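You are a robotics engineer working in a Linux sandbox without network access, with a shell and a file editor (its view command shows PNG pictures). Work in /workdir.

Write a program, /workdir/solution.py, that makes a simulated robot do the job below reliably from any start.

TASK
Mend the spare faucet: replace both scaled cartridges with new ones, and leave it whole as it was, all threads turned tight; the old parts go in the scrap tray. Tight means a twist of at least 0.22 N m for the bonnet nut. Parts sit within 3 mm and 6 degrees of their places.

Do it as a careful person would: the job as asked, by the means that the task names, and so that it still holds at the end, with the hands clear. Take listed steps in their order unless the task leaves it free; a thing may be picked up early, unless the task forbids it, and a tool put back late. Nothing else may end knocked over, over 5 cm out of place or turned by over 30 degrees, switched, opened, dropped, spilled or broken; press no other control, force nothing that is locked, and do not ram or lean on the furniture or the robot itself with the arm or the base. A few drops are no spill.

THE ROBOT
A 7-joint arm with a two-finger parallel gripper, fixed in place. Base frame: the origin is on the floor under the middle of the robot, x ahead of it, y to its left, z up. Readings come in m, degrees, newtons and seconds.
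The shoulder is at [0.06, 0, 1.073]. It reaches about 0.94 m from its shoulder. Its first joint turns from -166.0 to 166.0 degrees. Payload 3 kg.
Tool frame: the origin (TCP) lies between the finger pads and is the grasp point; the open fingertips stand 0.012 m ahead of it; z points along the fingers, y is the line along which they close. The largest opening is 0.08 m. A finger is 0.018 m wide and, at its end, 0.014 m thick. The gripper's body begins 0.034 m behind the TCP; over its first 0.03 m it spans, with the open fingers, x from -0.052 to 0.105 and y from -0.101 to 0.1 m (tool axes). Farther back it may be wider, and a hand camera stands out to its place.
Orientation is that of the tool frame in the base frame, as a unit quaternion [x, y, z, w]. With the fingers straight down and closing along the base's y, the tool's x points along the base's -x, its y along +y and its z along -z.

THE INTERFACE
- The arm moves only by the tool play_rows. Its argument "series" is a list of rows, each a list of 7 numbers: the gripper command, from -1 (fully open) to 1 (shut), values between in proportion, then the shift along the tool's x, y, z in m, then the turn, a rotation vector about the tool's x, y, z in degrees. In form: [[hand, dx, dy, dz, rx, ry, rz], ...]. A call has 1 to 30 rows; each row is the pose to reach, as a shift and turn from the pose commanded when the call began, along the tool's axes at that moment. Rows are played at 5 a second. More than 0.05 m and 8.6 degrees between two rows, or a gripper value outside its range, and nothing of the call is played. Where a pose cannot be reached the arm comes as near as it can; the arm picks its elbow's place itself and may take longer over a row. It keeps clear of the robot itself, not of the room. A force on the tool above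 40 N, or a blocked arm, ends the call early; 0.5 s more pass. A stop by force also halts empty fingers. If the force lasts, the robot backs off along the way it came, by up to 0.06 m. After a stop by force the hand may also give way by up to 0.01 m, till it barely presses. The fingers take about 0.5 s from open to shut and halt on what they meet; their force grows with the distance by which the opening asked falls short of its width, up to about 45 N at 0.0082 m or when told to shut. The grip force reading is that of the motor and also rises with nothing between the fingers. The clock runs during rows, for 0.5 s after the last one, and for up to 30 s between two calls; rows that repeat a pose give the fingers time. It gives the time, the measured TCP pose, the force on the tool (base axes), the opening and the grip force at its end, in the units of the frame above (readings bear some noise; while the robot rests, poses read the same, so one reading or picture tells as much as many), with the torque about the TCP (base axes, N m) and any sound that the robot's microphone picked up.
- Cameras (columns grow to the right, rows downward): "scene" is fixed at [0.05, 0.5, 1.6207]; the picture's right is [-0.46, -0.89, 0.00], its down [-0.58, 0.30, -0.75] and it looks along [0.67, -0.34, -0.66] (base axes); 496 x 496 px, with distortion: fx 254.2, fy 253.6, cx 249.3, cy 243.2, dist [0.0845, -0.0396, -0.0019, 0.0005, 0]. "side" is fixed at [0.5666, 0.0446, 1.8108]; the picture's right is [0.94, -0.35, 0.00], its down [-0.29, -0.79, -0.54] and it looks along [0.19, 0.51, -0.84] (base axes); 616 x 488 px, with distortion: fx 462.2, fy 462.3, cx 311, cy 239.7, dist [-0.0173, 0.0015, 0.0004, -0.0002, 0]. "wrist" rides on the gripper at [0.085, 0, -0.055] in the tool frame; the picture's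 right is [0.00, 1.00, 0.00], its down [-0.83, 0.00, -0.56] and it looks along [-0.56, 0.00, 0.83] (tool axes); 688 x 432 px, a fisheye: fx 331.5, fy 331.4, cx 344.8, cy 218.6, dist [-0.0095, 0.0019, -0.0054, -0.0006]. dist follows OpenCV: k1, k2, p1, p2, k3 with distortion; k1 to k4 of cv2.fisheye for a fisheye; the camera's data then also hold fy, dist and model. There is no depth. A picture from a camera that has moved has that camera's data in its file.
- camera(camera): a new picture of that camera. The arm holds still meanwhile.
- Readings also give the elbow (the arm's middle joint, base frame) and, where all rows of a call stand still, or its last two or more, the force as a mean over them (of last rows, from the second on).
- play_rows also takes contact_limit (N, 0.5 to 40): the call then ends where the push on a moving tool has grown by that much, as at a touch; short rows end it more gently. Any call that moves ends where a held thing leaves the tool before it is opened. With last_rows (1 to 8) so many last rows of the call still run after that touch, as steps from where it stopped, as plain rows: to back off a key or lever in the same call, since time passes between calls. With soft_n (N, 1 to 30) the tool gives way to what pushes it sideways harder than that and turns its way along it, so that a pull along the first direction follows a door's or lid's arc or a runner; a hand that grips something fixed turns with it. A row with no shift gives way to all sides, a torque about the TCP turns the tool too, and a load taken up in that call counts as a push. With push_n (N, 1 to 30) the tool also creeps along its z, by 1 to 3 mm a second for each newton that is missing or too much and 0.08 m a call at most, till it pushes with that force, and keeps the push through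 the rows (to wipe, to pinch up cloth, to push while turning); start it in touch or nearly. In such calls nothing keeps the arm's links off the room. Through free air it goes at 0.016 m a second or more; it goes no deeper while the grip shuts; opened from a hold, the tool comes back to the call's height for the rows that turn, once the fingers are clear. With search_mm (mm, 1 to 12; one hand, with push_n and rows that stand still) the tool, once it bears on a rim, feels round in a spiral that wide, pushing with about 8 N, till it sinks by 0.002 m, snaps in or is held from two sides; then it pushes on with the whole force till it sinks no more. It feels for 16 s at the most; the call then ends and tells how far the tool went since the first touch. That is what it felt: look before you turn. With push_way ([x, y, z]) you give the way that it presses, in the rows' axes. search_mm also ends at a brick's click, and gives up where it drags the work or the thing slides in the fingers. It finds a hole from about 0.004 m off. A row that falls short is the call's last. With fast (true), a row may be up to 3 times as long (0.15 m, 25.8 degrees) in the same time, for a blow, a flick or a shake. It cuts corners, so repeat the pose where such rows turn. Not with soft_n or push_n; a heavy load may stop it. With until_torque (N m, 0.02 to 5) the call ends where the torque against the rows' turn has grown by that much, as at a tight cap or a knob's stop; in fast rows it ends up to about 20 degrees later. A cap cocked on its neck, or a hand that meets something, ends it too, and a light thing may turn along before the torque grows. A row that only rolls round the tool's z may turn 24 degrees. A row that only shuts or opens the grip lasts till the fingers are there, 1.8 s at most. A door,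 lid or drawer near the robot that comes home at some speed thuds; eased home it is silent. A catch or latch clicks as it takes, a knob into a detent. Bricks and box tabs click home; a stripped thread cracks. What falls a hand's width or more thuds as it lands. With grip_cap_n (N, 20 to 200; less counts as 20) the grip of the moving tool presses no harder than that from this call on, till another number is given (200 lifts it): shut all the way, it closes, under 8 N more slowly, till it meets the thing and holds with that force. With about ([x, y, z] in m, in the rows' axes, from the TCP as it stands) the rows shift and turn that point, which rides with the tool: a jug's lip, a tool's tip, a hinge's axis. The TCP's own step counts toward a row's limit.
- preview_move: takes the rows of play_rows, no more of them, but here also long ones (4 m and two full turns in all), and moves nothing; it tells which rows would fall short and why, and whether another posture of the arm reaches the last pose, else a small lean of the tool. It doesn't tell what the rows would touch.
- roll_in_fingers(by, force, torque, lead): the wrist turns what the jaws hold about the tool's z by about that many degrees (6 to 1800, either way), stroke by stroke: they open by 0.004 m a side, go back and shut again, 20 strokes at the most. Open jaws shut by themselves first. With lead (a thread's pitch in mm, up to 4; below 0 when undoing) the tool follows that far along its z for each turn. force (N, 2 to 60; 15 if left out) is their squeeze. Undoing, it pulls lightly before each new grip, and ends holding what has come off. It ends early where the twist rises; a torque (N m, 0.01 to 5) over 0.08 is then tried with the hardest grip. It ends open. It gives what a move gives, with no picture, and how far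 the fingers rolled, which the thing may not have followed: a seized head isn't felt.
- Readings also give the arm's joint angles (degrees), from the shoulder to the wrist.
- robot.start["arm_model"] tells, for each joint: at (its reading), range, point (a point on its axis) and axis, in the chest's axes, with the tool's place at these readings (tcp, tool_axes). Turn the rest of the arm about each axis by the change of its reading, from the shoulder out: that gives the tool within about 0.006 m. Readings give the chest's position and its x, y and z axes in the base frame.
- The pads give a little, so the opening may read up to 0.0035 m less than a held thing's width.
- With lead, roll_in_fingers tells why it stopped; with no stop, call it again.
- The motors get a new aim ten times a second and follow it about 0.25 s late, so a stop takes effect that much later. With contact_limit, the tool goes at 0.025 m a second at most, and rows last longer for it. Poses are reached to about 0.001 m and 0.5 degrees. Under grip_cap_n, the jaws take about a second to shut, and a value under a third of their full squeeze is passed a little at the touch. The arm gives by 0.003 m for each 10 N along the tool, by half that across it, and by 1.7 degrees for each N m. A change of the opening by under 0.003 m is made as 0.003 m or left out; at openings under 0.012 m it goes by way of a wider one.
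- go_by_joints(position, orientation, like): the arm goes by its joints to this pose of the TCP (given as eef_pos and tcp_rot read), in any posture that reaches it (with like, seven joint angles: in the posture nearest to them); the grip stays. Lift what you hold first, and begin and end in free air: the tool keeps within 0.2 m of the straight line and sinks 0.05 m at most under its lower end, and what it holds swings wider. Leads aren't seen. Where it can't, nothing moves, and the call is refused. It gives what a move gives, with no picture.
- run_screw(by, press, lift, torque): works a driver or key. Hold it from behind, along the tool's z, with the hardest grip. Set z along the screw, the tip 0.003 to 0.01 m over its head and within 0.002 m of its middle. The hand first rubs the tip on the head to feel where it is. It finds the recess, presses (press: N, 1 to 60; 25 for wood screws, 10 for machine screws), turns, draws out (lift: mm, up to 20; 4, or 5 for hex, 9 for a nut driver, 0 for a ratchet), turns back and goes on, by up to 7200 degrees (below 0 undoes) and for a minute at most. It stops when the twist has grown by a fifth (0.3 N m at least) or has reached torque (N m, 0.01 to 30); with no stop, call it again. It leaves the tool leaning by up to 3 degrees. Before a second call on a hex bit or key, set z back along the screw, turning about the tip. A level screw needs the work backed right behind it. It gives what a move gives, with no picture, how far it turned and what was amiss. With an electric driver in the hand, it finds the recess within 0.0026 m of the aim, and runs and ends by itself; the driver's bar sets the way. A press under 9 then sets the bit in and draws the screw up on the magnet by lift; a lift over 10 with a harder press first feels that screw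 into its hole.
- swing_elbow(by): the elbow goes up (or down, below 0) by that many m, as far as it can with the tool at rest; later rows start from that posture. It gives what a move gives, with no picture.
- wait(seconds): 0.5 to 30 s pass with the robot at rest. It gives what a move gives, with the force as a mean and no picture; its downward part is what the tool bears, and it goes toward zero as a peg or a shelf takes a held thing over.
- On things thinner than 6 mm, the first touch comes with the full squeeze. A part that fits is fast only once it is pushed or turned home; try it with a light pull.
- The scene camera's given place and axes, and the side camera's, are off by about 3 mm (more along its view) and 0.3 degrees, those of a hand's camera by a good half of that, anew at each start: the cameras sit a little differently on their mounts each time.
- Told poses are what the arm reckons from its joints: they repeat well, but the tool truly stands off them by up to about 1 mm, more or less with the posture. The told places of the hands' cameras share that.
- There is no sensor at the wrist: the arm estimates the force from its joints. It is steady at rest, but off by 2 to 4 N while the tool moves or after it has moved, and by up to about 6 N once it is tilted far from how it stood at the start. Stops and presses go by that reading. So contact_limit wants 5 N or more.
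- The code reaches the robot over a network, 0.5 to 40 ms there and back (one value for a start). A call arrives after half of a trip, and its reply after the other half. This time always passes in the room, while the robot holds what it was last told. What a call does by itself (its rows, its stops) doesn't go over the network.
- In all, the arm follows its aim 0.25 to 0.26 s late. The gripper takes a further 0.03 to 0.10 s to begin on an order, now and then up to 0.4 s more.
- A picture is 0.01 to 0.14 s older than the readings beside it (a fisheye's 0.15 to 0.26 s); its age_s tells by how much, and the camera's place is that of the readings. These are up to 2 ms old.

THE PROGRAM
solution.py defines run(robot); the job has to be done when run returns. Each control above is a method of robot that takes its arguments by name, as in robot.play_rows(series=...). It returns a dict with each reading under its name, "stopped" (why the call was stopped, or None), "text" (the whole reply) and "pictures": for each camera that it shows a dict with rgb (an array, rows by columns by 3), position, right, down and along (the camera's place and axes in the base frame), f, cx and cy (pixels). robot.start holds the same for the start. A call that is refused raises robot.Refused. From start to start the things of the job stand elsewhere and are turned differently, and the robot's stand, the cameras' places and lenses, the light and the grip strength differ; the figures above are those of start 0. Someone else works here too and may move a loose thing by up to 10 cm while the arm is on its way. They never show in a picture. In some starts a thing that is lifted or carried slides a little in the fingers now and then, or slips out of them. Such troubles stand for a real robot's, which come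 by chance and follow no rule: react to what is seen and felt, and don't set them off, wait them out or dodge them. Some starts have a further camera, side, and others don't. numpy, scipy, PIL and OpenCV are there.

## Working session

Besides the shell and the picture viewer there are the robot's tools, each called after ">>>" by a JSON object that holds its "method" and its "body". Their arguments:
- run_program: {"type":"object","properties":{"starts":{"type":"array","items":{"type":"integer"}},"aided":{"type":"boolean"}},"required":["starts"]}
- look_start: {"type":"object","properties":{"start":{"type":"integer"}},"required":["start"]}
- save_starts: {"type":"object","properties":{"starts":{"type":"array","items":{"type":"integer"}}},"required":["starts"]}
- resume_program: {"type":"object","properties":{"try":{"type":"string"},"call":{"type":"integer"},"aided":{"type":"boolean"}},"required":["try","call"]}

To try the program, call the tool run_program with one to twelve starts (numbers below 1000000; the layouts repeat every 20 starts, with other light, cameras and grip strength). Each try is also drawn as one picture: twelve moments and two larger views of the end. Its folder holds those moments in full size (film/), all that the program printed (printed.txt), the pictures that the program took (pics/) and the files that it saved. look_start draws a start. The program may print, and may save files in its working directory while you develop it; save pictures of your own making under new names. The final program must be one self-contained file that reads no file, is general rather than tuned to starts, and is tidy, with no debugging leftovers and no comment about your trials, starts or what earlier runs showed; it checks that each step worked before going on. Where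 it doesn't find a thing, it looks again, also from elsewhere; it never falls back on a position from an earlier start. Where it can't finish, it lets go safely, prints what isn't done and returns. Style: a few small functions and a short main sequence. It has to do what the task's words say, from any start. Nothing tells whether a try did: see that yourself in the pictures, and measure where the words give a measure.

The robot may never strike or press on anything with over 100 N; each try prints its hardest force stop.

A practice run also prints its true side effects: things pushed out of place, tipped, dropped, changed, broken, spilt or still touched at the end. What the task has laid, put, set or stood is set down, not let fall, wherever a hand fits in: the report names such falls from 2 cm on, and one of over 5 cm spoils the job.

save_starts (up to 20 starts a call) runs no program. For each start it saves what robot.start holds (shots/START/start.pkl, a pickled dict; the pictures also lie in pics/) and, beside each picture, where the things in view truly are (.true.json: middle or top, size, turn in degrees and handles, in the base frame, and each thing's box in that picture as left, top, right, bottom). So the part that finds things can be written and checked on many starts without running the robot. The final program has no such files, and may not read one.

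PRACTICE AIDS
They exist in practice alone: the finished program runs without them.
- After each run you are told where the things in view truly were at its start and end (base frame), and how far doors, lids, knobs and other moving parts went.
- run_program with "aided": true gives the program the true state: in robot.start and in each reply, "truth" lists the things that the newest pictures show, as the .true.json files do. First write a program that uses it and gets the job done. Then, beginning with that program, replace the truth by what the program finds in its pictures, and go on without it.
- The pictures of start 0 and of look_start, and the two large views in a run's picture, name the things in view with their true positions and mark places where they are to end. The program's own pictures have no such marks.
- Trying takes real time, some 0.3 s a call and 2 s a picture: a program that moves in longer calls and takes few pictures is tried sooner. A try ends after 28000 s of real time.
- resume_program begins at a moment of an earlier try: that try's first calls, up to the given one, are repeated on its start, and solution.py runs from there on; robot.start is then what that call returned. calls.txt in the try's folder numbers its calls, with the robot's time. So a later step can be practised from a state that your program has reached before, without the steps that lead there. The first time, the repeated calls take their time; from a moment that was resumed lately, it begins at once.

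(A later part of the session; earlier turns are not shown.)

```bash
cd /workdir; ls; wc -l src/*; cat mk.sh md.sh ed.py
```

```text
__pycache__
col.py
e1.py
e10.py
e11.py
e12.py
e13.py
e14.py
e15.py
e2.py
e3.py
e4.py
e5.py
e6.py
e7.py
e8.py
e9.py
ed.py
geo.py
kb.py
kit.py
lg.py
lib0.py
md.sh
mk.sh
mock.py
moved.py
mx.sh
off.py
pics
prof.py
prof2.py
runs
shots
slides.py
solution.py
src
src_026
src_034
src_036
src_037
src_038
start0
t1.py
t10.py
t11.py
t12.py
t13.py
t14.py
t15.py
t16.py
t17.py
t18.py
t19.py
t2.py
t20.py
t21.py
t22.py
t23.py
t24.py
t25.py
t26.py
t27.py
t28.py
t29.py
t3.py
t30.py
t31.py
t32.py
t33.py
t34.py
t35.py
t36.py
t37.py
t38.py
t39.py
t4.py
t40.py
t41.py
t42.py
t43.py
t44.py
t45.py
t5.py
t6.py
t7.py
t8.py
t9.py
tile.py
truth.py
v
zoom.py
  126 src/a_head.py
  223 src/b_vision.py
  142 src/c_arm.py
   40 src/d_stereo.py
   42 src/dbg.py
  117 src/e_chart.py
  414 src/f_bench.py
   85 src/g_survey.py
  332 src/h_fitter.py
   37 src/i_main.py
   33 src/x_drop.py
    9 src/x_exp.py
   14 src/x_survey.py
 1614 total
#!/bin/bash
cd /workdir; cat src/[a-i]_*.py src/dbg.py > solution.py; python3 -m py_compile solution.py && wc -l solution.py
cd /workdir; cat src/[a-i]_*.py src/dbg.py src/x_drop.py | sed 's/for attempt in range(6)/for attempt in range(4)/; s/^\( *\)print(f"Trouble with.*/\1pass/' > solution.py; python3 -c "import ast;ast.parse(open('solution.py').read())"; wc -l solution.py
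def sub(f,a,b,n=1):
    s=open(f'/workdir/src/{f}.py').read(); assert a in s,(f,a); open(f'/workdir/src/{f}.py','w').write(s.replace(a,b,n))
def between(f,a,b,new):
    s=open(f'/workdir/src/{f}.py').read(); i=s.index(a); j=s.index(b,i) if b else len(s); open(f'/workdir/src/{f}.py','w').write(s[:i]+new+s[j:])
```

```bash
cd /workdir; cat src/a_head.py src/b_vision.py src/c_arm.py
```

```text
"""Replace both cartridges of the spare faucet, one side after the other."""
from dataclasses import dataclass, replace
from functools import cached_property, partial

import cv2
import numpy as np
from scipy.optimize import least_squares
from scipy.spatial import cKDTree
from scipy.spatial.transform import Rotation

UP = np.array([0.0, 0.0, 1.0])
MM = 0.001

# Colours as (log red/green, log blue/green) with the spread allowed on each.
RED, BLUE = (1.25, -0.28, 0.55, 0.3), (-0.45, 0.42, 0.35, 0.28)
BRASS, GREEN = (0.36, -1.0, 0.2, 0.5), (-0.1, -0.28, 0.14, 0.2)
ORANGE = (0.73, -0.85, 0.33, 0.6)


class Trouble(Exception):
    """A step did not work out."""


def unit(v):
    return v / (np.linalg.norm(v, axis=-1, keepdims=True) + 1e-12)


def square_to(v, axis):
    """The direction nearest to v that is square to an axis."""
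    return unit(v - (v * axis).sum(-1, keepdims=True) * axis)


def pointing(heading, tilt):
    """The direction that leans from straight up toward a heading."""
    heading, tilt = np.broadcast_arrays(np.radians(heading), np.radians(tilt))
    return np.stack([np.sin(tilt) * np.cos(heading), np.sin(tilt) * np.sin(heading), np.cos(tilt)], -1)


def in_batches(function, rows, size=2000):
    return np.concatenate([function(some) for some in np.array_split(rows, len(rows) // size + 1)])


def grid(*axes):
    return np.stack(np.meshgrid(*axes, indexing="ij"), -1).reshape(-1, len(axes))


def span(half, step):
    n = int(np.ceil(half / step - 1e-6))
    return np.arange(-n, n + 1) * step


# ---------------------------------------------------------------- the parts

@dataclass(frozen=True)
class Shape:
    """A turned part. Lengths are in mm, heights from its lower end.

    Its pose is the place that it rests on (x, y, z), the heading of its top, and its tilt.
    """
    name: str
    drums: tuple        # (radius, low, high) of each cylinder
    holes: tuple        # (radius, height, facing up or down)
    tint: tuple
    core: tuple         # (radius, height) of rings that lie in the tinted stuff
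    grip: float         # where the fingers take it
    width: float        # how wide it is there
    seat: float         # its height above the counter when it is fitted

    @property
    def length(self):
        return max(high for _, _, high in self.drums) * MM

    @property
    def radius(self):
        return max(r for r, _, _ in self.drums) * MM

    @property
    def slender(self):
        return self.length > 4 * self.radius

    @property
    def kernel(self):
        """A standing shape that lies inside this one, whichever way that rests."""
        half = min(self.radius, self.length / 2) / MM
        return replace(self, drums=((half, 0, 2 * half),), core=((0.7 * half, half), (0.3 * half, half)))

    def rise(self, tilt):
        """How high its middle is above what it rests on."""
        return np.abs(np.cos(np.radians(tilt))) * self.length / 2 + np.abs(np.sin(np.radians(tilt))) * self.radius

    def placed(self, poses):
        """Its lower end and its axis at each pose."""
        axes = pointing(poses[..., 3], poses[..., 4])
        return poses[..., :3] + self.rise(poses[..., 4:]) * UP - axes * self.length / 2, axes

    @cached_property
    def edges(self):
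        """Radius, height, angle, facing and kind (0 rim, 1 hole, 2 flank) of edge points."""
        def ring(r, z, face, kind):
            return [(r * MM, z * MM, a, face, kind) for a in np.linspace(-np.pi, np.pi, int(8 + 1.3 * r), False)]
        points = [p for r, z, face in self.holes for p in ring(r, z, face, 1)]
        for r, low, high in self.drums:
            points += ring(r, low, -1, 0) + ring(r, high, 1, 0)
            points += [(r * MM, z * MM, side, 0, 2) for z in np.arange(low + 2, high, 4.0) for side in (-1, 1)]
        return np.array(points, np.float32).T


STEM = ((6, 36, 43.75), (4, 44, 68.5))
OLD = Shape("scaled cartridge", ((9, 4, 36), *STEM), (), GREEN, ((4, 10), (4, 24), (1, 56)), 57, 8, 46)
NEW = replace(OLD, name="new cartridge", tint=BRASS, drums=(*OLD.drums, (9, 20.6, 21.4), (7, 0, 0.2)))
IN_HOLDER = replace(NEW, drums=((13.25, 2, 18), (9, 23, 36), *STEM), holes=((10.5, 18, 1),), core=((4, 30), (1, 56)))
BOSS = Shape("valve body", ((13.55, 13, 24.25),), ((10.5, 24, 1),), BRASS, ((12, 24),), 0, 0, 46)
NUT = Shape("bonnet nut", ((17.8, 0, 27),), ((6.6, 27, 1), (14, 0, -1)), BRASS, ((13, 26), (13, 12)), 26, 35, 58)
SLEEVE = Shape("sleeve", ((23.75, 0, 44),), ((6.2, 44, 1), (21, 0, -1)), None, ((15, 12), (15, 40)), 36, 47.5, 46)
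KNOB = Shape("knob", ((21.9, 10, 28), (19.3, 30.5, 31.8)), (), None, ((11, 32),), 24, 43.5, 91)
TRIM = Shape("knob and sleeve", ((23.75, 1.5, 46.5), (22, 54.75, 74.5), (19.5, 76.2, 76.8)), ((21, 0, -1),),
             None, ((11, 77),), 47.5, 47, 46)
KNOBS, TRIMS = ([replace(shape, name=f"{side} {shape.name}", tint=tint) for side, tint in (("cold", BLUE), ("hot", RED))]
                for shape in (KNOB, TRIM))
KNOB_SPACING = 0.150
KNOB_HEIGHT = 0.034
HOLDER_FLOOR = 0.006
BOARD_TOP, DECK_TOP = 0.030, 0.046
PITCH = 0.002 / 360     # of the nut's thread, for each degree
THREAD = 1080           # degrees from its start to its end
FULL_TWIST = 0.4        # N m; tight is 0.22, and the reading is rough


# ------------------------------------------------------------------- seeing

class View:
    """A picture with its lens, corrected by the camera's mounting error."""

    def __init__(self, picture, mount=np.zeros(6)):
        self.picture = picture
        self.rgb = np.asarray(picture["rgb"], np.uint8)
        self.fisheye = picture.get("model") == "fisheye"
        self.dist = np.array(picture.get("dist", np.zeros(5)), float)
        self.focal = np.array([picture["f"], picture.get("fy", picture["f"])])
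        self.centre = np.array([picture["cx"], picture["cy"]])
        self.remount(mount)

    def remount(self, mount):
        axes = np.array([self.picture[k] for k in ("right", "down", "along")], float)
        self.eye = self.picture["position"] + mount[:3] @ axes
        self.axes = Rotation.from_rotvec(mount[3:]).as_matrix() @ axes

    def project(self, points):
        q = (points - self.eye.astype(points.dtype)) @ self.axes.T.astype(points.dtype)
        x, y, z, k = q[..., 0], q[..., 1], q[..., 2], self.dist.tolist()
        r = np.hypot(x, y) + 1e-9
        t = np.minimum(np.arctan2(r, z), 1.5 if self.fisheye else 1.0)
        t = t if self.fisheye else np.tan(t)
        t2 = t * t
        bend = k[0] + t2 * (k[1] + t2 * (k[2] + t2 * k[3] if self.fisheye else k[4]))
        s = t * (1 + t2 * bend) / r
        return np.stack([x * s, y * s], -1) * self.focal.astype(s.dtype) + self.centre.astype(s.dtype)

    def rays(self, pixels):
        lens = np.array([[self.focal[0], 0, self.centre[0]], [0, self.focal[1], self.centre[1]], [0, 0, 1]])
        undo = cv2.fisheye.undistortPoints if self.fisheye else cv2.undistortPoints
        flat = undo(np.array(pixels, float).reshape(-1, 1, 2), lens, self.dist)[:, 0]
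        return np.c_[flat, np.ones(len(flat))] @ self.axes

    def read(self, image, pixels):
        return cv2.remap(image, pixels.astype(np.float32), None, cv2.INTER_LINEAR)

    def grey(self):
        return self.rgb.mean(2, np.float32)

    @cached_property
    def smooth(self):
        return cv2.GaussianBlur(self.rgb, (0, 0), 0.8)

    @cached_property
    def chroma(self):
        image = cv2.GaussianBlur(np.float32(self.rgb), (0, 0), 0.8)
        return np.log((image[..., ::2] + 2) / (image[..., 1:2] + 2))

    @cached_property
    def sharp(self):
        """Edges as doubled directions, about 1 long on any clear edge."""
        image = cv2.GaussianBlur(np.sqrt(np.float32(self.rgb) / 255 + 0.02), (0, 0), 0.9)
        gx, gy = cv2.Sobel(image, -1, 1, 0) / 8, cv2.Sobel(image, -1, 0, 1) / 8
        xx, yy, xy = (gx * gx).sum(2), (gy * gy).sum(2), (gx * gy).sum(2)
        scale = 2 * cv2.GaussianBlur(xx + yy, (0, 0), 3) + 0.012 ** 2
        return np.dstack([xx - yy, 2 * xy]) / scale[..., None]

    @cached_property
    def soft(self):
        return 2 * cv2.GaussianBlur(self.sharp, (0, 0), 2.0)


def has_tint(chroma, tint):
    return np.hypot(*np.moveaxis((chroma - tint[:2]) / tint[2:], -1, 0)) < 1


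def outline(shape, view, poses):
    """Pixels, directions and visibility of a shape's edge points at many poses."""
    r, z, angle, face, kind = shape.edges
    ends, axes = (v[:, None].astype(np.float32) for v in shape.placed(poses))
    to_eye = view.eye.astype(np.float32) - ends
    near = square_to(to_eye, axes)
    side, away, above = np.cross(axes, near), (to_eye * near).sum(-1), (to_eye * axes).sum(-1)
    angle = np.where(kind == 2, angle * np.arccos(r / np.maximum(away, r)), angle)
    cos, sin = np.cos(angle)[..., None], np.sin(angle)[..., None]
    points = ends + z[:, None] * axes + r[:, None] * (cos * near + sin * side)
    along = np.where((kind == 2)[:, None], axes, cos * side - sin * near)
    pixels = view.project(points)
    seen = (face * (above - z) > 0) | ((kind != 1) & (away * cos[..., 0] > 0.99 * r))
    return pixels, unit(view.project(points + 0.0005 * along) - pixels), seen


def agreement(view, pixels, way, soft=False):
    """About 1 where the picture has an edge that runs the given way, else 0 or less."""
    edge = view.read(view.soft if soft else view.sharp, pixels)
    return edge[..., 0] * (way[..., 1] ** 2 - way[..., 0] ** 2) - 2 * edge[..., 1] * way[..., 0] * way[..., 1]


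def better_half(scores):
    """The mean over the better half of the views: the others may have the thing hidden."""
    return np.sort(scores, 0)[len(scores) // 2:].mean(0)


def edge_match(shape, views, poses, soft=False):
    """How well the pictures' edges follow the shape at each pose: about 0 for none, 1 for all."""
    def score(view, some):
        pixels, way, seen = outline(shape, view, some)
        return (agreement(view, pixels, way, soft) * seen).sum(1) / seen.sum(1)
    return better_half([in_batches(partial(score, view), poses) for view in views])


def read_core(shape, view, image, poses):
    """What an image shows at points inside the shape, at each pose."""
    def read(some):
        ends, axes = shape.placed(some)
        side = pointing(some[:, 3] + 90, 90)
        points = [ends + MM * (z * axes + r * (np.cos(a) * side + np.sin(a) * np.cross(axes, side)))
                  for r, z in shape.core for a in np.arange(6) * np.pi / 3]
        return view.read(image, view.project(np.stack(points, 1)))
    return in_batches(read, poses)


def tint_match(shape, views, poses):
    """The share of the shape that shows its colour, at each pose."""
    return better_half([has_tint(read_core(shape, view, view.chroma, poses), shape.tint).mean(1) for view in views])


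def novelty(shape, views, earlier, poses):
    """The share of the shape that looks different from earlier pictures, at each pose."""
    def shades(view):
        return np.log(np.float32(read_core(shape, view, view.smooth, poses)) + 25)
    changes = (shades(now) - shades(then) for now, then in zip(views, earlier))
    return better_half([(np.abs(change).max(2) > 0.13).mean(1) for change in changes])


def blobs(view, tint):
    """Rays through the patches of one colour."""
    mask = has_tint(view.chroma, tint) & (view.rgb.max(2) > 35)
    _, _, stats, middles = cv2.connectedComponentsWithStats(mask.astype(np.uint8))
    middles = middles[1:][stats[1:, cv2.CC_STAT_AREA] > 12]
    return view.rays(middles) if len(middles) else []


def upright(places):
    return np.concatenate([places, 0 * places[..., :2]], -1)


def find_knobs(views):
    """The feet of the cold and the hot knob: a blue and a red cap, level and rightly spaced."""
    pairs = []
    for view in views:
        for blue in blobs(view, BLUE):
            for red in blobs(view, RED):
                rays = np.array([blue / -blue[2], red / -red[2]])
                feet = view.eye + rays * KNOB_SPACING / np.linalg.norm(rays[0] - rays[1]) - KNOB.length * UP
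                if max(blue[2], red[2]) < 0 and slack(upright(feet)).min() > -0.1 and feet[:, 2].min() > 0.7:
                    pairs.append(feet)
    if not pairs:
        return None, 0
    shifts = grid(span(0.009, 0.003), span(0.009, 0.003), [0.0])
    scores = np.zeros((len(views), 2, len(pairs)))
    for v, view in enumerate(views):
        for k, knob in enumerate(KNOBS):
            poses = upright((np.array(pairs)[:, k, None] + shifts).reshape(-1, 3))
            match = tint_match(knob, [view], poses) * edge_match(knob, [view], poses, soft=True)
            scores[v, k] = match.reshape(len(pairs), -1).max(1)
    total = scores.sum(0).min(0)
    return pairs[total.argmax()], total.max()


def climb(score, start, steps, rounds=40):
    """The nearby maximum of a score that takes many points at once."""
    moves = grid(*[[0, -step, step] if step else [0] for step in steps])
    best = np.array(start, float)
    for scale in (1, 0.5, 0.25, 0.125):
        for _ in range(rounds):
            scores = score(best + moves * scale)
            best = best + moves[scores.argmax()] * scale
            if scores.argmax() == 0:
                break
    return best, scores.max()


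def fit(shape, views, pose, reach):
    """The pose near a given one, and at its height, at which a shape matches best; and how well."""
    lying, score = pose[4] == 90, partial(edge_match, shape, views)
    poses = pose + grid(span(reach, 0.001), span(reach, 0.001), [0], span(24 * lying, 8), [0])
    return climb(score, poses[score(poses).argmax()], [0.0005, 0.0005, 0, 2 * lying, 0])


def likeliest(poses, likely, least, most):
    """At most so many of the poses that are likely enough, and at least one."""
    return poses[np.argsort(-likely)[:np.clip((likely > least).sum(), 1, most)]]


def search(score, poses, likely, play=0.0):
    """The best matches among the likely ones of many poses, as (pose, match); heights may be off by some play."""
    poses, likely, found = poses[likely > 0.4], likely[likely > 0.4], []
    scores = score(poses, soft=True) * likely if len(poses) else []
    while len(poses) and len(found) < 5:
        best = poses[scores.argmax()]
        found.append(climb(score, best, [0.002, 0.002, play, 6 * (best[4] == 90), 0], 3))
        apart = np.linalg.norm((poses - best) / [0.02, 0.02, 0.02, 60, 60], axis=1) > 1
        poses, scores = poses[apart], scores[apart]
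    return found


def calibrate(views, feet, rise=None):
    """The wrist camera's mounting error and both knobs' feet, from how the knobs look in many views."""
    sights = []
    for view in views:
        for k, foot in enumerate(feet):
            seen, match = fit(KNOBS[k], [view], upright(foot), 0.012)
            if match > 0.3 and tint_match(KNOBS[k], [view], seen[None])[0] > 0.6:
                sights.append((view, k, view.project(seen[:3] + 0.031 * UP)))
    if len(sights) < 8:
        raise Trouble("the knobs do not show in enough pictures")

    def errors(x):
        for view in views:
            view.remount(x[:6])
        caps = np.c_[x[6:10].reshape(2, 2), [x[10] + 0.031] * 2]
        known = 0 if rise is None else (x[10] - rise) / 0.0001
        return np.r_[np.concatenate([view.project(caps[k]) - pixel for view, k, pixel in sights]) / 0.5,
                     x[:3] / 0.003, x[3:6] / 0.003, known]
    x = least_squares(errors, np.r_[np.zeros(6), feet[:, :2].ravel(), feet[0, 2]], loss="soft_l1", x_scale=0.001).x
    errors(x)
    return x[:6], np.c_[x[6:10].reshape(2, 2), [x[10]] * 2]


# ------------------------------------------------------------------ the arm

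SHOULDER = np.array([0.06, 0.0, 1.073])
UPPER_ARM, FOREARM = 0.3266, 0.3928
FINGERTIP = 0.012
GIVE = 0.0004       # of the arm, for each newton
RISE = np.array([0.0, 0.0, 1.0, 0.0, 0.0])


def hand_axes(yaw, lean=0.0):
    """The tool's axes as columns. A positive lean raises the camera's side."""
    x, z = -pointing(yaw, lean + 90), -pointing(yaw, lean)
    return np.stack([x, np.cross(z, x), z], -1)


def bearing(at):
    return np.degrees(np.arctan2(at[..., 1], at[..., 0] - SHOULDER[0]))


def wrist(pose):
    """The wrist's place and the forearm's direction from it, with the elbow up."""
    fingers = hand_axes(pose[..., 3], pose[..., 4])[..., 2]
    joint = flange = pose[..., :3] - 0.207 * fingers
    for _ in range(3):
        far = np.linalg.norm(SHOULDER - joint, axis=-1, keepdims=True)
        back = (SHOULDER - joint) / far
        rise = 0.21 + np.arccos(np.clip((far ** 2 + FOREARM ** 2 - UPPER_ARM ** 2) / (2 * FOREARM * far), -1, 1))
        back = np.cos(rise) * back + np.sin(rise) * square_to(UP, back)
        joint = flange + 0.088 * square_to(back, fingers)
    return joint, back


def slack(pose):
    """How much farther the arm could stretch at this pose."""
    return UPPER_ARM + FOREARM - 0.004 - np.linalg.norm(wrist(pose)[0] - SHOULDER, axis=-1)


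def supple(pose):
    """Whether the wrist's joints allow this pose."""
    forearm = (hand_axes(pose[..., 3], pose[..., 4]) * wrist(pose)[1][..., None]).sum(-2)
    twist = (np.degrees(np.arctan2(forearm[..., 1], forearm[..., 0])) + 135) % 360 - 135
    return (np.abs(twist - 45) < 143) & (np.abs(pose[..., 3] - bearing(pose) - twist) < 85) & (forearm[..., 2] > -0.94)


def reachable(pose):
    return (slack(pose) > 0) & supple(pose)


def within_reach(pose):
    """The pose (x, y, z, yaw, lean), drawn in toward the shoulder as far as the arm needs."""
    pose = np.array(pose, float)
    while slack(pose) < 0:
        pose[:3] += 0.001 * square_to(SHOULDER - pose[:3], UP)
    return pose


class Arm:
    """Moves of the hand to poses (x, y, z, yaw, lean), reckoned from its measured pose."""

    def __init__(self, robot):
        self.robot = robot
        self.opening = 0.08
        self.mount = np.zeros(6)
        self.note(robot.start)

    def note(self, reply):
        self.reply = reply
        self.at = np.array(reply["eef_pos"], float)
        self.axes = Rotation.from_quat(reply["tcp_rot"]).as_matrix()
        self.width = reply["grip_width"]
        self.lean = np.degrees(np.arctan2(self.axes[2, 0], -self.axes[2, 2]))
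        lowest = bearing(self.at) - reply["joint angles"][6] - 180
        self.yaw = lowest + (np.degrees(np.arctan2(-self.axes[0, 1], self.axes[1, 1])) - lowest) % 360
        self.pose = np.r_[self.at, self.yaw, self.lean]

    def play(self, rows, **options):
        """Play rows of an opening, a shift and a turn; tells whether the call was stopped."""
        series = [[float(np.clip(1 - row[0] / 0.04, -1, 1)), *map(float, row[1:])] for row in rows]
        self.opening = rows[-1][0]
        self.note(self.robot.play_rows(series=series, **options))
        if "left the tool" in self.reply["text"]:
            raise Trouble("the part slipped out of the fingers")
        return bool(self.reply["stopped"])

    def row(self, pose):
        turn = Rotation.from_matrix(self.axes.T @ hand_axes(*pose[3:]))
        return np.r_[self.opening, (pose[:3] - self.at) @ self.axes, turn.as_rotvec(degrees=True)]

    def go(self, *path, step=0.03, **options):
        """Follow straight lines through poses; tells whether a touch ended the move."""
        poses = []
        for start, end in zip((self.pose, *path), path):
            count = max(np.linalg.norm((end - start)[:3]) / step, np.linalg.norm((end - start)[3:]) / 7.5)
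            if count > 0.02 or end is path[-1]:
                poses += [*map(within_reach, np.linspace(start, end, int(count) + 2)[1:])]
                poses += [poses[-1]] * (1 if end is path[-1] else 2)
        return any(self.play([*map(self.row, poses[i:i + 22])], **options) for i in range(0, len(poses), 22))

    def move(self, *path, **options):
        """A move through free air, which has to arrive."""
        for rest in (path, path[-1:]):
            if self.go(*rest, **options):
                break
            if np.linalg.norm(self.at - within_reach(path[-1])[:3]) < 0.004:
                return
        raise Trouble("the hand was held up on its way")

    def settle(self, pose):
        """Go to a pose close by, exactly."""
        for _ in range(2):
            if (np.abs(self.pose - within_reach(pose)) > [0.0004, 0.0004, 0.003, 2, 0.8]).any():
                self.move(pose, contact_limit=12)

    def press(self, depth, force):
        """Go straight down by a depth, or until the hand bears with a force."""
        self.go(self.pose - (depth + force * GIVE) * RISE, step=0.0012, contact_limit=force)

    def feel_in(self):
        """Feel round in a small spiral under a light push, until what is held sinks."""
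        self.play([[self.opening, 0, 0, 0, 0, 0, 0]] * 2, push_n=7, search_mm=3)

    def grip(self, opening):
        self.play([[opening, 0, 0, 0, 0, 0, 0]])

    def roll(self, angle, sink=0.0, step=22, **options):
        """Turn about the fingers' axis, clockwise from above, going down meanwhile."""
        return self.play([[self.opening, 0, 0, share * sink, 0, 0, share * angle] for share in shares(angle, step)], **options)

    def regrip(self, angle):
        """Let go, turn about the fingers' axis, and shut again."""
        turn = [[self.width + 0.009, 0, 0, 0, 0, 0, share * angle] for share in (0, *shares(angle, 22), 1)]
        self.play([*turn, [0, *turn[-1][1:]]])

    def look(self, camera="wrist"):
        picture = self.robot.camera(camera=camera)["pictures"][camera]
        return View(picture, self.mount) if camera == "wrist" else View(picture)


def shares(angle, step):
    return [*np.linspace(0, 1, int(abs(angle) / step) + 2)[1:], 1]
```

```bash
cd /workdir; cat src/d_stereo.py src/e_chart.py src/g_survey.py src/i_main.py src/dbg.py src/x_drop.py
```

```text
def past_the_hand(view, points):
    """Whether the wrist camera sees these points, clear of the open fingers and the picture's border."""
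    x, y, z = np.moveaxis((points - view.eye) @ view.axes.T, -1, 0)
    between = (np.abs(x) < 0.2 * z) & (y < 0.5 * z) | (np.abs(x) > 1.1 * z) & (y < 0.45 * z)
    return ((y < 0.25 * z) | between) & (y > -0.72 * z) & (np.hypot(x, y) < 1.55 * z)


def texture_from_above(view, slopes):
    """The picture's fine texture as a camera looking straight down would see it, and where it is valid."""
    points = view.eye + np.dstack([slopes, -np.ones(slopes.shape[:2])])
    grey = np.log(view.read(view.grey(), view.project(points)) + 8)
    fine = cv2.GaussianBlur(grey, (0, 0), 0.8) - cv2.GaussianBlur(grey, (0, 0), 2.5)
    valid = cv2.erode(past_the_hand(view, points).astype(np.float32), np.ones((7, 7)))
    return np.dstack([valid * fine / np.sqrt(cv2.GaussianBlur(fine ** 2, (0, 0), 2.5) + 0.008 ** 2), valid])


def surface_points(views, focal=160):
    """Points on the things in view, by stereo between pictures taken side by side at one height."""
    us, vs = np.arange(-0.4, 1.8, 1 / focal), span(1.6, 1 / focal)
    slopes = grid(us, vs).reshape(len(us), len(vs), 2)
    textures = [texture_from_above(view, slopes) for view in views]
    clouds = []
    for view, texture in zip(views, textures):
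        others = np.argsort([np.linalg.norm(other.eye - view.eye) for other in views])[1:5]
        best, depth = np.zeros((2, len(us), len(vs)), np.float32)
        for nearness in np.arange(0.7, 9, 0.05):
            total = 0
            for k in others:
                shift = (views[k].eye - view.eye) * nearness * focal
                total = total + cv2.warpAffine(textures[k], np.array([[1, 0, shift[1]], [0, 1, shift[0]]]), best.shape[::-1])
            alike = cv2.GaussianBlur(texture[..., 0] * total[..., 0] / np.maximum(total[..., 1], 1.9), (0, 0), 2.5)
            depth[alike > best] = 1 / nearness
            best = np.maximum(best, alike)
        sure = (best > 0.4) & (np.abs(texture[..., 0]) > 0.4)
        clouds.append(view.eye + np.c_[slopes[sure], -np.ones(sure.sum())] * depth[sure][:, None])
    points = np.vstack(clouds)
    votes = sum(cKDTree(cloud).query(points, distance_upper_bound=0.004)[0] < 1 for cloud in clouds)
    return points[votes >= 3]


# ------------------------------------------------- the counter, seen from above

CELL = 0.0025
XS, YS = np.arange(0, 1.15, CELL), np.arange(-1.1, 1.1, CELL)
PLACES = grid(XS, YS).reshape(len(XS), len(YS), 2).astype(np.float32)


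def cells(points):
    return (np.clip(np.rint(points[..., 0] / CELL), 0, len(XS) - 1).astype(int),
            np.clip(np.rint((points[..., 1] - YS[0]) / CELL), 0, len(YS) - 1).astype(int))


def disc(radius):
    steps = span(radius, CELL)
    return (np.hypot(steps, steps[:, None]) <= radius + CELL / 2).astype(np.uint8)


def depth_inside(mask):
    return cv2.distanceTransform(mask.astype(np.uint8), cv2.DIST_L2, 5) * CELL


def relief(bars):
    """A height chart of bars with round ends, each given as its two ends, its radius and its top."""
    chart = np.zeros(PLACES.shape[:2], np.float32)
    for start, end, radius, top in sorted(bars, key=lambda bar: bar[3]):
        start, end = [tuple(map(int, cells(p)[::-1])) for p in (start, end)]
        cv2.line(chart, start, end, float(top), int(round(2 * radius / CELL)))
    return chart


def level_view(view, height):
    """The picture laid on the chart at one height, as grey and chroma; nan where it shows nothing."""
    points = np.dstack([PLACES, np.full(PLACES.shape[:2], height, np.float32)])
    layers = view.read(np.dstack([np.log(view.grey() + 2), view.chroma]), view.project(points))
    return np.where(past_the_hand(view, points)[..., None], layers, np.nan)


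def clutter_chart(points, floor):
    """The heights of what stands on the counter, without specks and thin streaks."""
    chart = np.zeros(PLACES.shape[:2], np.float32)
    np.maximum.at(chart, cells(points), points[:, 2] - floor)
    chart = cv2.morphologyEx(cv2.medianBlur(chart, 5), cv2.MORPH_OPEN, disc(0.005))
    for height, least in ((0.14, 100), (0.05, 45)):
        _, labels, stats, _ = cv2.connectedComponentsWithStats((chart > height).astype(np.uint8))
        chart = np.where((stats[:, cv2.CC_STAT_AREA] < least)[labels], np.minimum(chart, height / 2), chart)
    return chart * (chart > 0.006)


class Panel:
    """The instruction board: a thin sheet that leans back over a narrower stand."""
    LENGTH, DEPTH, INSET = 0.315, 0.175, 0.045

    def __init__(self, points, views, beside, floor):
        """Fit a plane to the points, and its near edge to the pictures."""
        corners = np.random.default_rng(0).choice(points, (200, 3))
        normals = unit(np.cross(corners[:, 1] - corners[:, 0], corners[:, 2] - corners[:, 0]))
        flat = (np.abs(points @ normals.T - (corners[:, 0] * normals).sum(1)) < 0.004) & normals.any(1)
        points = points[flat[:, flat.sum(0).argmax()]]
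        middle = points.mean(0)
        normal = np.linalg.svd(points - middle, full_matrices=False)[2][2]
        normal, across = normal * np.sign(normal[2]), unit(np.cross(UP, normal))
        across, up = across * np.sign(across @ (middle - beside)), square_to(UP, normal)
        corner = middle + across * np.percentile((points - middle) @ across, 1) - up * (middle[2] - floor) / up[2]

        def edges(shifts):
            low, high = corner + shifts[:, :2] @ [across, normal], corner + shifts[:, 2:] @ [across, normal] + 0.22 * up
            return np.linspace(low, high, 40, axis=1)

        def score(shifts):
            lines = [view.project(edges(shifts)) for view in views]
            return sum(agreement(view, line, unit(np.gradient(line, axis=1))).mean(1) for view, line in zip(views, lines))
        shifts = np.tile(grid(span(0.016, 0.001), span(0.008, 0.001)), 2)
        edge = edges(climb(score, shifts[score(shifts).argmax()], [0.001] * 4)[0][None])[0]
        self.corner, self.across, self.up = edge[0], across, square_to(edge[-1] - edge[0], across)
        self.normal = square_to(UP, self.up)

    def local(self, points):
        """How far points lie in from the edge, up along the sheet, in front of it and behind its foot."""
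        axes = np.array([self.across, self.up, self.normal, square_to(self.up, UP)])
        return np.moveaxis((points - self.corner) @ axes.T, -1, 0)

    def distance(self, points):
        inside, up, front, behind = self.local(points)
        sheet = np.sqrt(np.minimum(inside, 0) ** 2 + np.maximum(up - self.LENGTH, 0) ** 2 + front ** 2)
        return np.minimum(sheet, np.maximum.reduce([self.INSET - inside, front, behind - self.DEPTH, up - self.LENGTH]))

    def sidestep(self, points):
        """The shift away from the edge after which each set of points can rise straight up."""
        inside, up, front, behind = self.local(points)
        under = (front < 0.012) & (up < self.LENGTH + 0.012) & (behind < self.DEPTH + 0.012)
        return -np.where(under, inside + 0.012, 0).clip(0).max(-1)[..., None] * self.across


def bare_chart(views, floor, sample):
    """Where several pictures show the same plain surface as most of the sample cells."""
    votes = 0
    for view in views:
        layers = level_view(view, floor)
        known = sample & np.isfinite(layers[..., 0])
        if known.sum() > 500:
            grey, red, blue = np.moveaxis(layers - np.median(layers[known], 0), -1, 0)
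            slope = np.hypot(*np.gradient(cv2.GaussianBlur(grey, (3, 3), 0)))
            votes = votes + ((np.hypot(red, blue) < 0.11) & (np.abs(grey + 0.1) < 0.5) & (slope < 0.035))
    return votes >= 3


def tray_chart(views, floor):
    """The cells of the largest orange patch."""
    seen = sum(has_tint(level_view(view, floor + 0.012)[..., 1:], ORANGE).astype(int) for view in views)
    mask = cv2.morphologyEx((seen >= len(views) / 2).astype(np.uint8), cv2.MORPH_OPEN, disc(0.008))
    _, labels, stats, _ = cv2.connectedComponentsWithStats(mask)
    areas = np.r_[0, stats[1:, cv2.CC_STAT_AREA]] * CELL ** 2
    if areas.max() < 0.004:
        raise Trouble("the scrap tray is not to be seen")
    return labels == areas.argmax()


# --------------------------------------------------------------- the survey

# Along the faucet, behind it and above its knobs (m), and the yaw from square to it.
HIGH = 8
HIGH_VANTAGES = np.array([(a, -0.13 + 0.06 * (i % 2), 0.24, 0) for i, a in enumerate(np.linspace(-0.22, 0.13, HIGH))])
LOW_VANTAGES = np.array([(0.02, -0.02, 0.1, 0), (-0.1, -0.02, 0.1, 90), (-0.03, -0.02, 0.1, 180), (-0.03, -0.03, 0.1, 135)])


def first_sight(arm):
    """Roughly where the knobs are; looks from other places until they show."""
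    views = [View(picture) for picture in arm.robot.start["pictures"].values()]
    for turn in (35, 10, 60, -20, -50, None):
        feet, match = find_knobs(views)
        if match > 0.4:
            return feet
        if turn is not None:
            arm.move(np.r_[SHOULDER - 0.45 * hand_axes(turn)[:, 0] + 0.17 * UP, turn, 0])
            views = [arm.look(), arm.look("scene")]
    raise Trouble("the faucet is nowhere to be seen")


def stations_for(feet, vantages):
    along = unit(feet[1] - feet[0])
    back = np.cross(along, UP)
    yaw = np.degrees(np.arctan2(back[1], back[0]))
    return [within_reach(np.r_[feet.mean(0) + a * along + b * back + (KNOB_HEIGHT + height) * UP, yaw + turn, 0])
            for a, b, height, turn in vantages]


def look_from(arm, stations, move):
    """A picture from each station, reached by a given way of moving."""
    arm.grip(0.08)
    views = []
    for station in stations:
        move(station)
        views.append(arm.look())
    return views


def feel_top(arm, place, force=0):
    """Set the shut fingers on a place and press; gives the height at which they bear."""
    arm.grip(0)
    hover = np.r_[place + (FINGERTIP + 0.012) * UP, arm.yaw, 0]
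    arm.settle(hover)
    touched = arm.go(hover - 0.032 * RISE, contact_limit=6)
    if touched and force:
        arm.press(0.012, force)
    height = arm.at[2] - FINGERTIP
    arm.move(hover + 0.005 * RISE)
    if not touched:
        raise Trouble("the fingers felt nothing where a part should be")
    return height


def survey(arm, feet, shift):
    """Calibrate the wrist camera on the knobs and chart the counter."""
    high = stations_for(feet, HIGH_VANTAGES + shift)
    views = look_from(arm, high, arm.move)
    feet, match = find_knobs(views[3:6])
    if match < 0.4:
        raise Trouble("the knobs are not to be seen from close by")
    low = stations_for(feet, LOW_VANTAGES)
    views += look_from(arm, low, arm.move)
    _, feet = calibrate(views, feet)
    top = feet[0] + KNOB_HEIGHT * UP
    arm.move(np.r_[top + 0.04 * UP, arm.yaw, 0])
    arm.mount, feet = calibrate(views, feet, feel_top(arm, top) - KNOB_HEIGHT)
    say('mount', arm.mount * 1000, feet, match, terr(KNOBS[0], feet[0]), terr(KNOBS[1], feet[1]))
    bench = Bench(feet, np.array(high + low), views)
    globals()['KEEP'] = dict(mount=arm.mount, feet=feet, stations=bench.stations, clutter=bench.clutter.astype(np.float16), bare=bench.bare, tray=bench.tray, new=[p.foot for p in bench.parts[8:]], panel=bench.panel.__dict__)  # DBG
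    return bench


def get_bearings(arm):
    """Survey the bench, from other places if something does not show."""
    feet = first_sight(arm)
    for shift in ((0, 0, 0, 0), (0, -0.04, 0.03, 0), (-0.03, 0.05, 0.02, 0)):
        try:
            return survey(arm, feet, shift)
        except Trouble as trouble:
            print(f"Looking again: {trouble}.")
            arm.move(np.r_[arm.at[:2], feet[0, 2] + 0.2, arm.yaw, 0])
    raise Trouble("the things of the job were not all found")


# ------------------------------------------------------------------ the job

def mend(fitter, valve):
    """Replace the cartridge of one valve, and put that side together again."""
    _, old, nut, trim = fitter.bench.stack(valve.foot)
    fitter.shift(trim, fitter.park, valve)
    fitter.shift(nut, fitter.park, valve)
    fitter.shift(old, fitter.scrap, valve)
    *in_the_way, new = fitter.bench.spares_to_take(valve)
    for spare in in_the_way:
        fitter.shift(spare, fitter.park, valve)
    fitter.shift(new, fitter.push_on, valve)
    fitter.shift(nut, fitter.screw_on, valve)
    fitter.shift(trim, fitter.push_on, valve)


def stand_clear(arm):
    """Set down whatever the fingers still hold, and draw the hand up."""
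    if arm.opening == 0 and arm.width > 0.004:
        arm.go(arm.pose - 0.2 * RISE, contact_limit=6)
        arm.grip(arm.width + GAPE)
    arm.go(arm.pose + 0.06 * RISE, contact_limit=10)


def run(robot):
    arm, undone = Arm(robot), ["cold", "hot"]
    try:
        fitter = Fitter(arm, get_bearings(arm))
        for valve in fitter.bench.valves[::-1]:
            mend(fitter, valve)
            undone.pop()
        print("Both cartridges are replaced.")
    except (Trouble, robot.Refused) as trouble:
        print(f"Not mended: the {' and the '.join(undone)} side, because {trouble}.")
    stand_clear(arm)


# ---- development harness
import pickle, time as _time, traceback
class Spy:
    def __init__(s, robot):
        s._r = robot; s.start = robot.start; s.Refused = robot.Refused; s.shots = []; s.tag = ''; s.truth = robot.start.get('truth', []); s.n = 0; s.last = robot.start
    def camera(s, camera):
        r = s._r.camera(camera=camera); s.n += 1; s.truth = r.get('truth', [])
        s.shots.append(dict(camera=camera, tag=s.tag, call=s.n, truth=s.truth, at=s.last['eef_pos'], rot=s.last['tcp_rot'], width=s.last['grip_width'], time=s.last['time']))
        return r
    def play_rows(s, **kw):
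        r = s._r.play_rows(**kw); s.n += 1; s.last = r
        skip = ('stops so far','time','eef_pos','tcp_rot','wrist_force','moment','grip_width','gripper_force','joint','elbow','chest','mean force')
        extra = ' | '.join(l for l in r['text'].split('\n') if not l.startswith(skip))
        extra = extra.replace("; the commanded pose now lies on the row's line, as far along as the tool got", '').replace('the force on the tool changed by as much as was asked', 'TOUCH')
        ax = Rotation.from_quat(r['tcp_rot']).as_matrix()
        s.log.write(f"{s.n} [{r['time']:.1f}] {s.tag} n={len(kw['series'])} { {k: v for k, v in kw.items() if k != 'series'} or ''} p={r['eef_pos']} yaw={np.degrees(np.arctan2(-ax[0,1], ax[1,1])):.1f} lean={np.degrees(np.arctan2(ax[2,0], -ax[2,2])):.1f} F={r['wrist_force']} Mz={r['moment'][2]} w={r['grip_width']} gf={r['gripper_force']} q4={r['joint angles'][3]} q7={r['joint angles'][6]} {extra}\n")
        return r
    def __getattr__(s, k):
        return getattr(s._r, k)
SPY = None
def say(*a):
    line = f"#{SPY.n} [{SPY.last['time']:.0f}] " + ' '.join(str(np.round(np.array(x, float), 4).tolist()) if isinstance(x, (np.ndarray, float, np.floating)) else str(x) for x in a)
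    SPY.log.write('   ' + line + '\n'); SPY.log.flush()
def true(name):
    return [t for t in SPY.truth if name in t['name'] and 'centre' in t]
def terr(shape, foot):
    key = {'new cartridge': 'brass', 'valve body': 'XX'}.get(shape.name, shape.name)
    if 'and sleeve' in key: key = key[:-11]; foot = foot + 0.045 * UP
    ts = true(key)
    if not ts: return ''
    h = .034 if 'knob' in key else shape.length
    t = min(ts, key=lambda t: np.linalg.norm(np.array(t['centre']) - foot))
    return f"ERR {np.round((foot + h / 2 * UP - t['centre']) * 1000, 1).tolist()} tilt {t.get('tilt')}"
_run = run
def run(robot):
    global SPY
    SPY = Spy(robot); SPY.log = open('log.txt', 'w'); t0 = _time.process_time()
    try: _run(SPY)
    except Exception: print(traceback.format_exc()[-420:]); SPY.log.write(traceback.format_exc())
    SPY.log.close(); pickle.dump(globals().get('KEEP'), open('keep.pkl', 'wb')); pickle.dump(SPY.shots, open('shots.pkl', 'wb')); print('cpu', round(_time.process_time() - t0))


# ---- practice only: let each part fall once, on one side
class Dropper(Spy):
    def __init__(s, robot):
        Spy.__init__(s, robot)
        s.rng = np.random.default_rng(int(np.asarray(robot.start['pictures']['scene']['rgb']).sum()))
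        pick = lambda *a: a[s.rng.integers(len(a))]
        s.pending = DROPS(pick)
    def play_rows(s, **kw):
        rows = kw['series']; tag = next((t for t in s.pending if re.search(t, s.tag)), None)
        if tag and len(kw) == 1 and len(rows) >= 7 and rows[0][0] == 1 and np.linalg.norm(rows[-1][1:3]) > 0.04 and s.last['grip_width'] > 0.004:
            s.pending.remove(tag); k = int(s.rng.integers(2, len(rows) - 1)); g = max(1 - (s.last['grip_width'] + 0.012) / 0.04, -1)
            rows = rows[:k] + [[g, *rows[k][1:]]] * 3 + [[1, *rows[k][1:]]] * 3
            r = dict(Spy.play_rows(s, series=rows)); r['text'] += ' left the tool'; say('DROPPED', tag, r['eef_pos']); return r
        return Spy.play_rows(s, **kw)
import re
DROPS = lambda pick: [pick('set .* sleeve', 'offer .* sleeve'), pick('set bonnet', 'offer bonnet'), 'tray', 'offer new']
Spy0, _mend, _shift = Spy, mend, Fitter.shift
def shift_on(self, part, put, valve):
    try: _shift(self, part, put, valve); say('SHIFTED', part.shape.name, put.__name__)
    except Trouble as t:
        say('GAVE UP', part.shape.name, put.__name__)
        if part.shape is NEW or put.__name__ in ('screw_on', 'push_on'): raise
Fitter.shift = shift_on
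def mend(fitter, valve):
    _mend(fitter, valve); fitter.arm.look(); raise Trouble('one side is enough')
def run(robot):
    global SPY
    SPY = Dropper(robot); SPY.log = open('log.txt', 'w'); t0 = _time.process_time()
    try: _run(SPY)
    except Exception: print(traceback.format_exc()[-420:]); SPY.log.write(traceback.format_exc())
    SPY.log.close(); pickle.dump(globals().get('KEEP'), open('keep.pkl', 'wb')); pickle.dump(SPY.shots, open('shots.pkl', 'wb')); print('cpu', round(_time.process_time() - t0))
```

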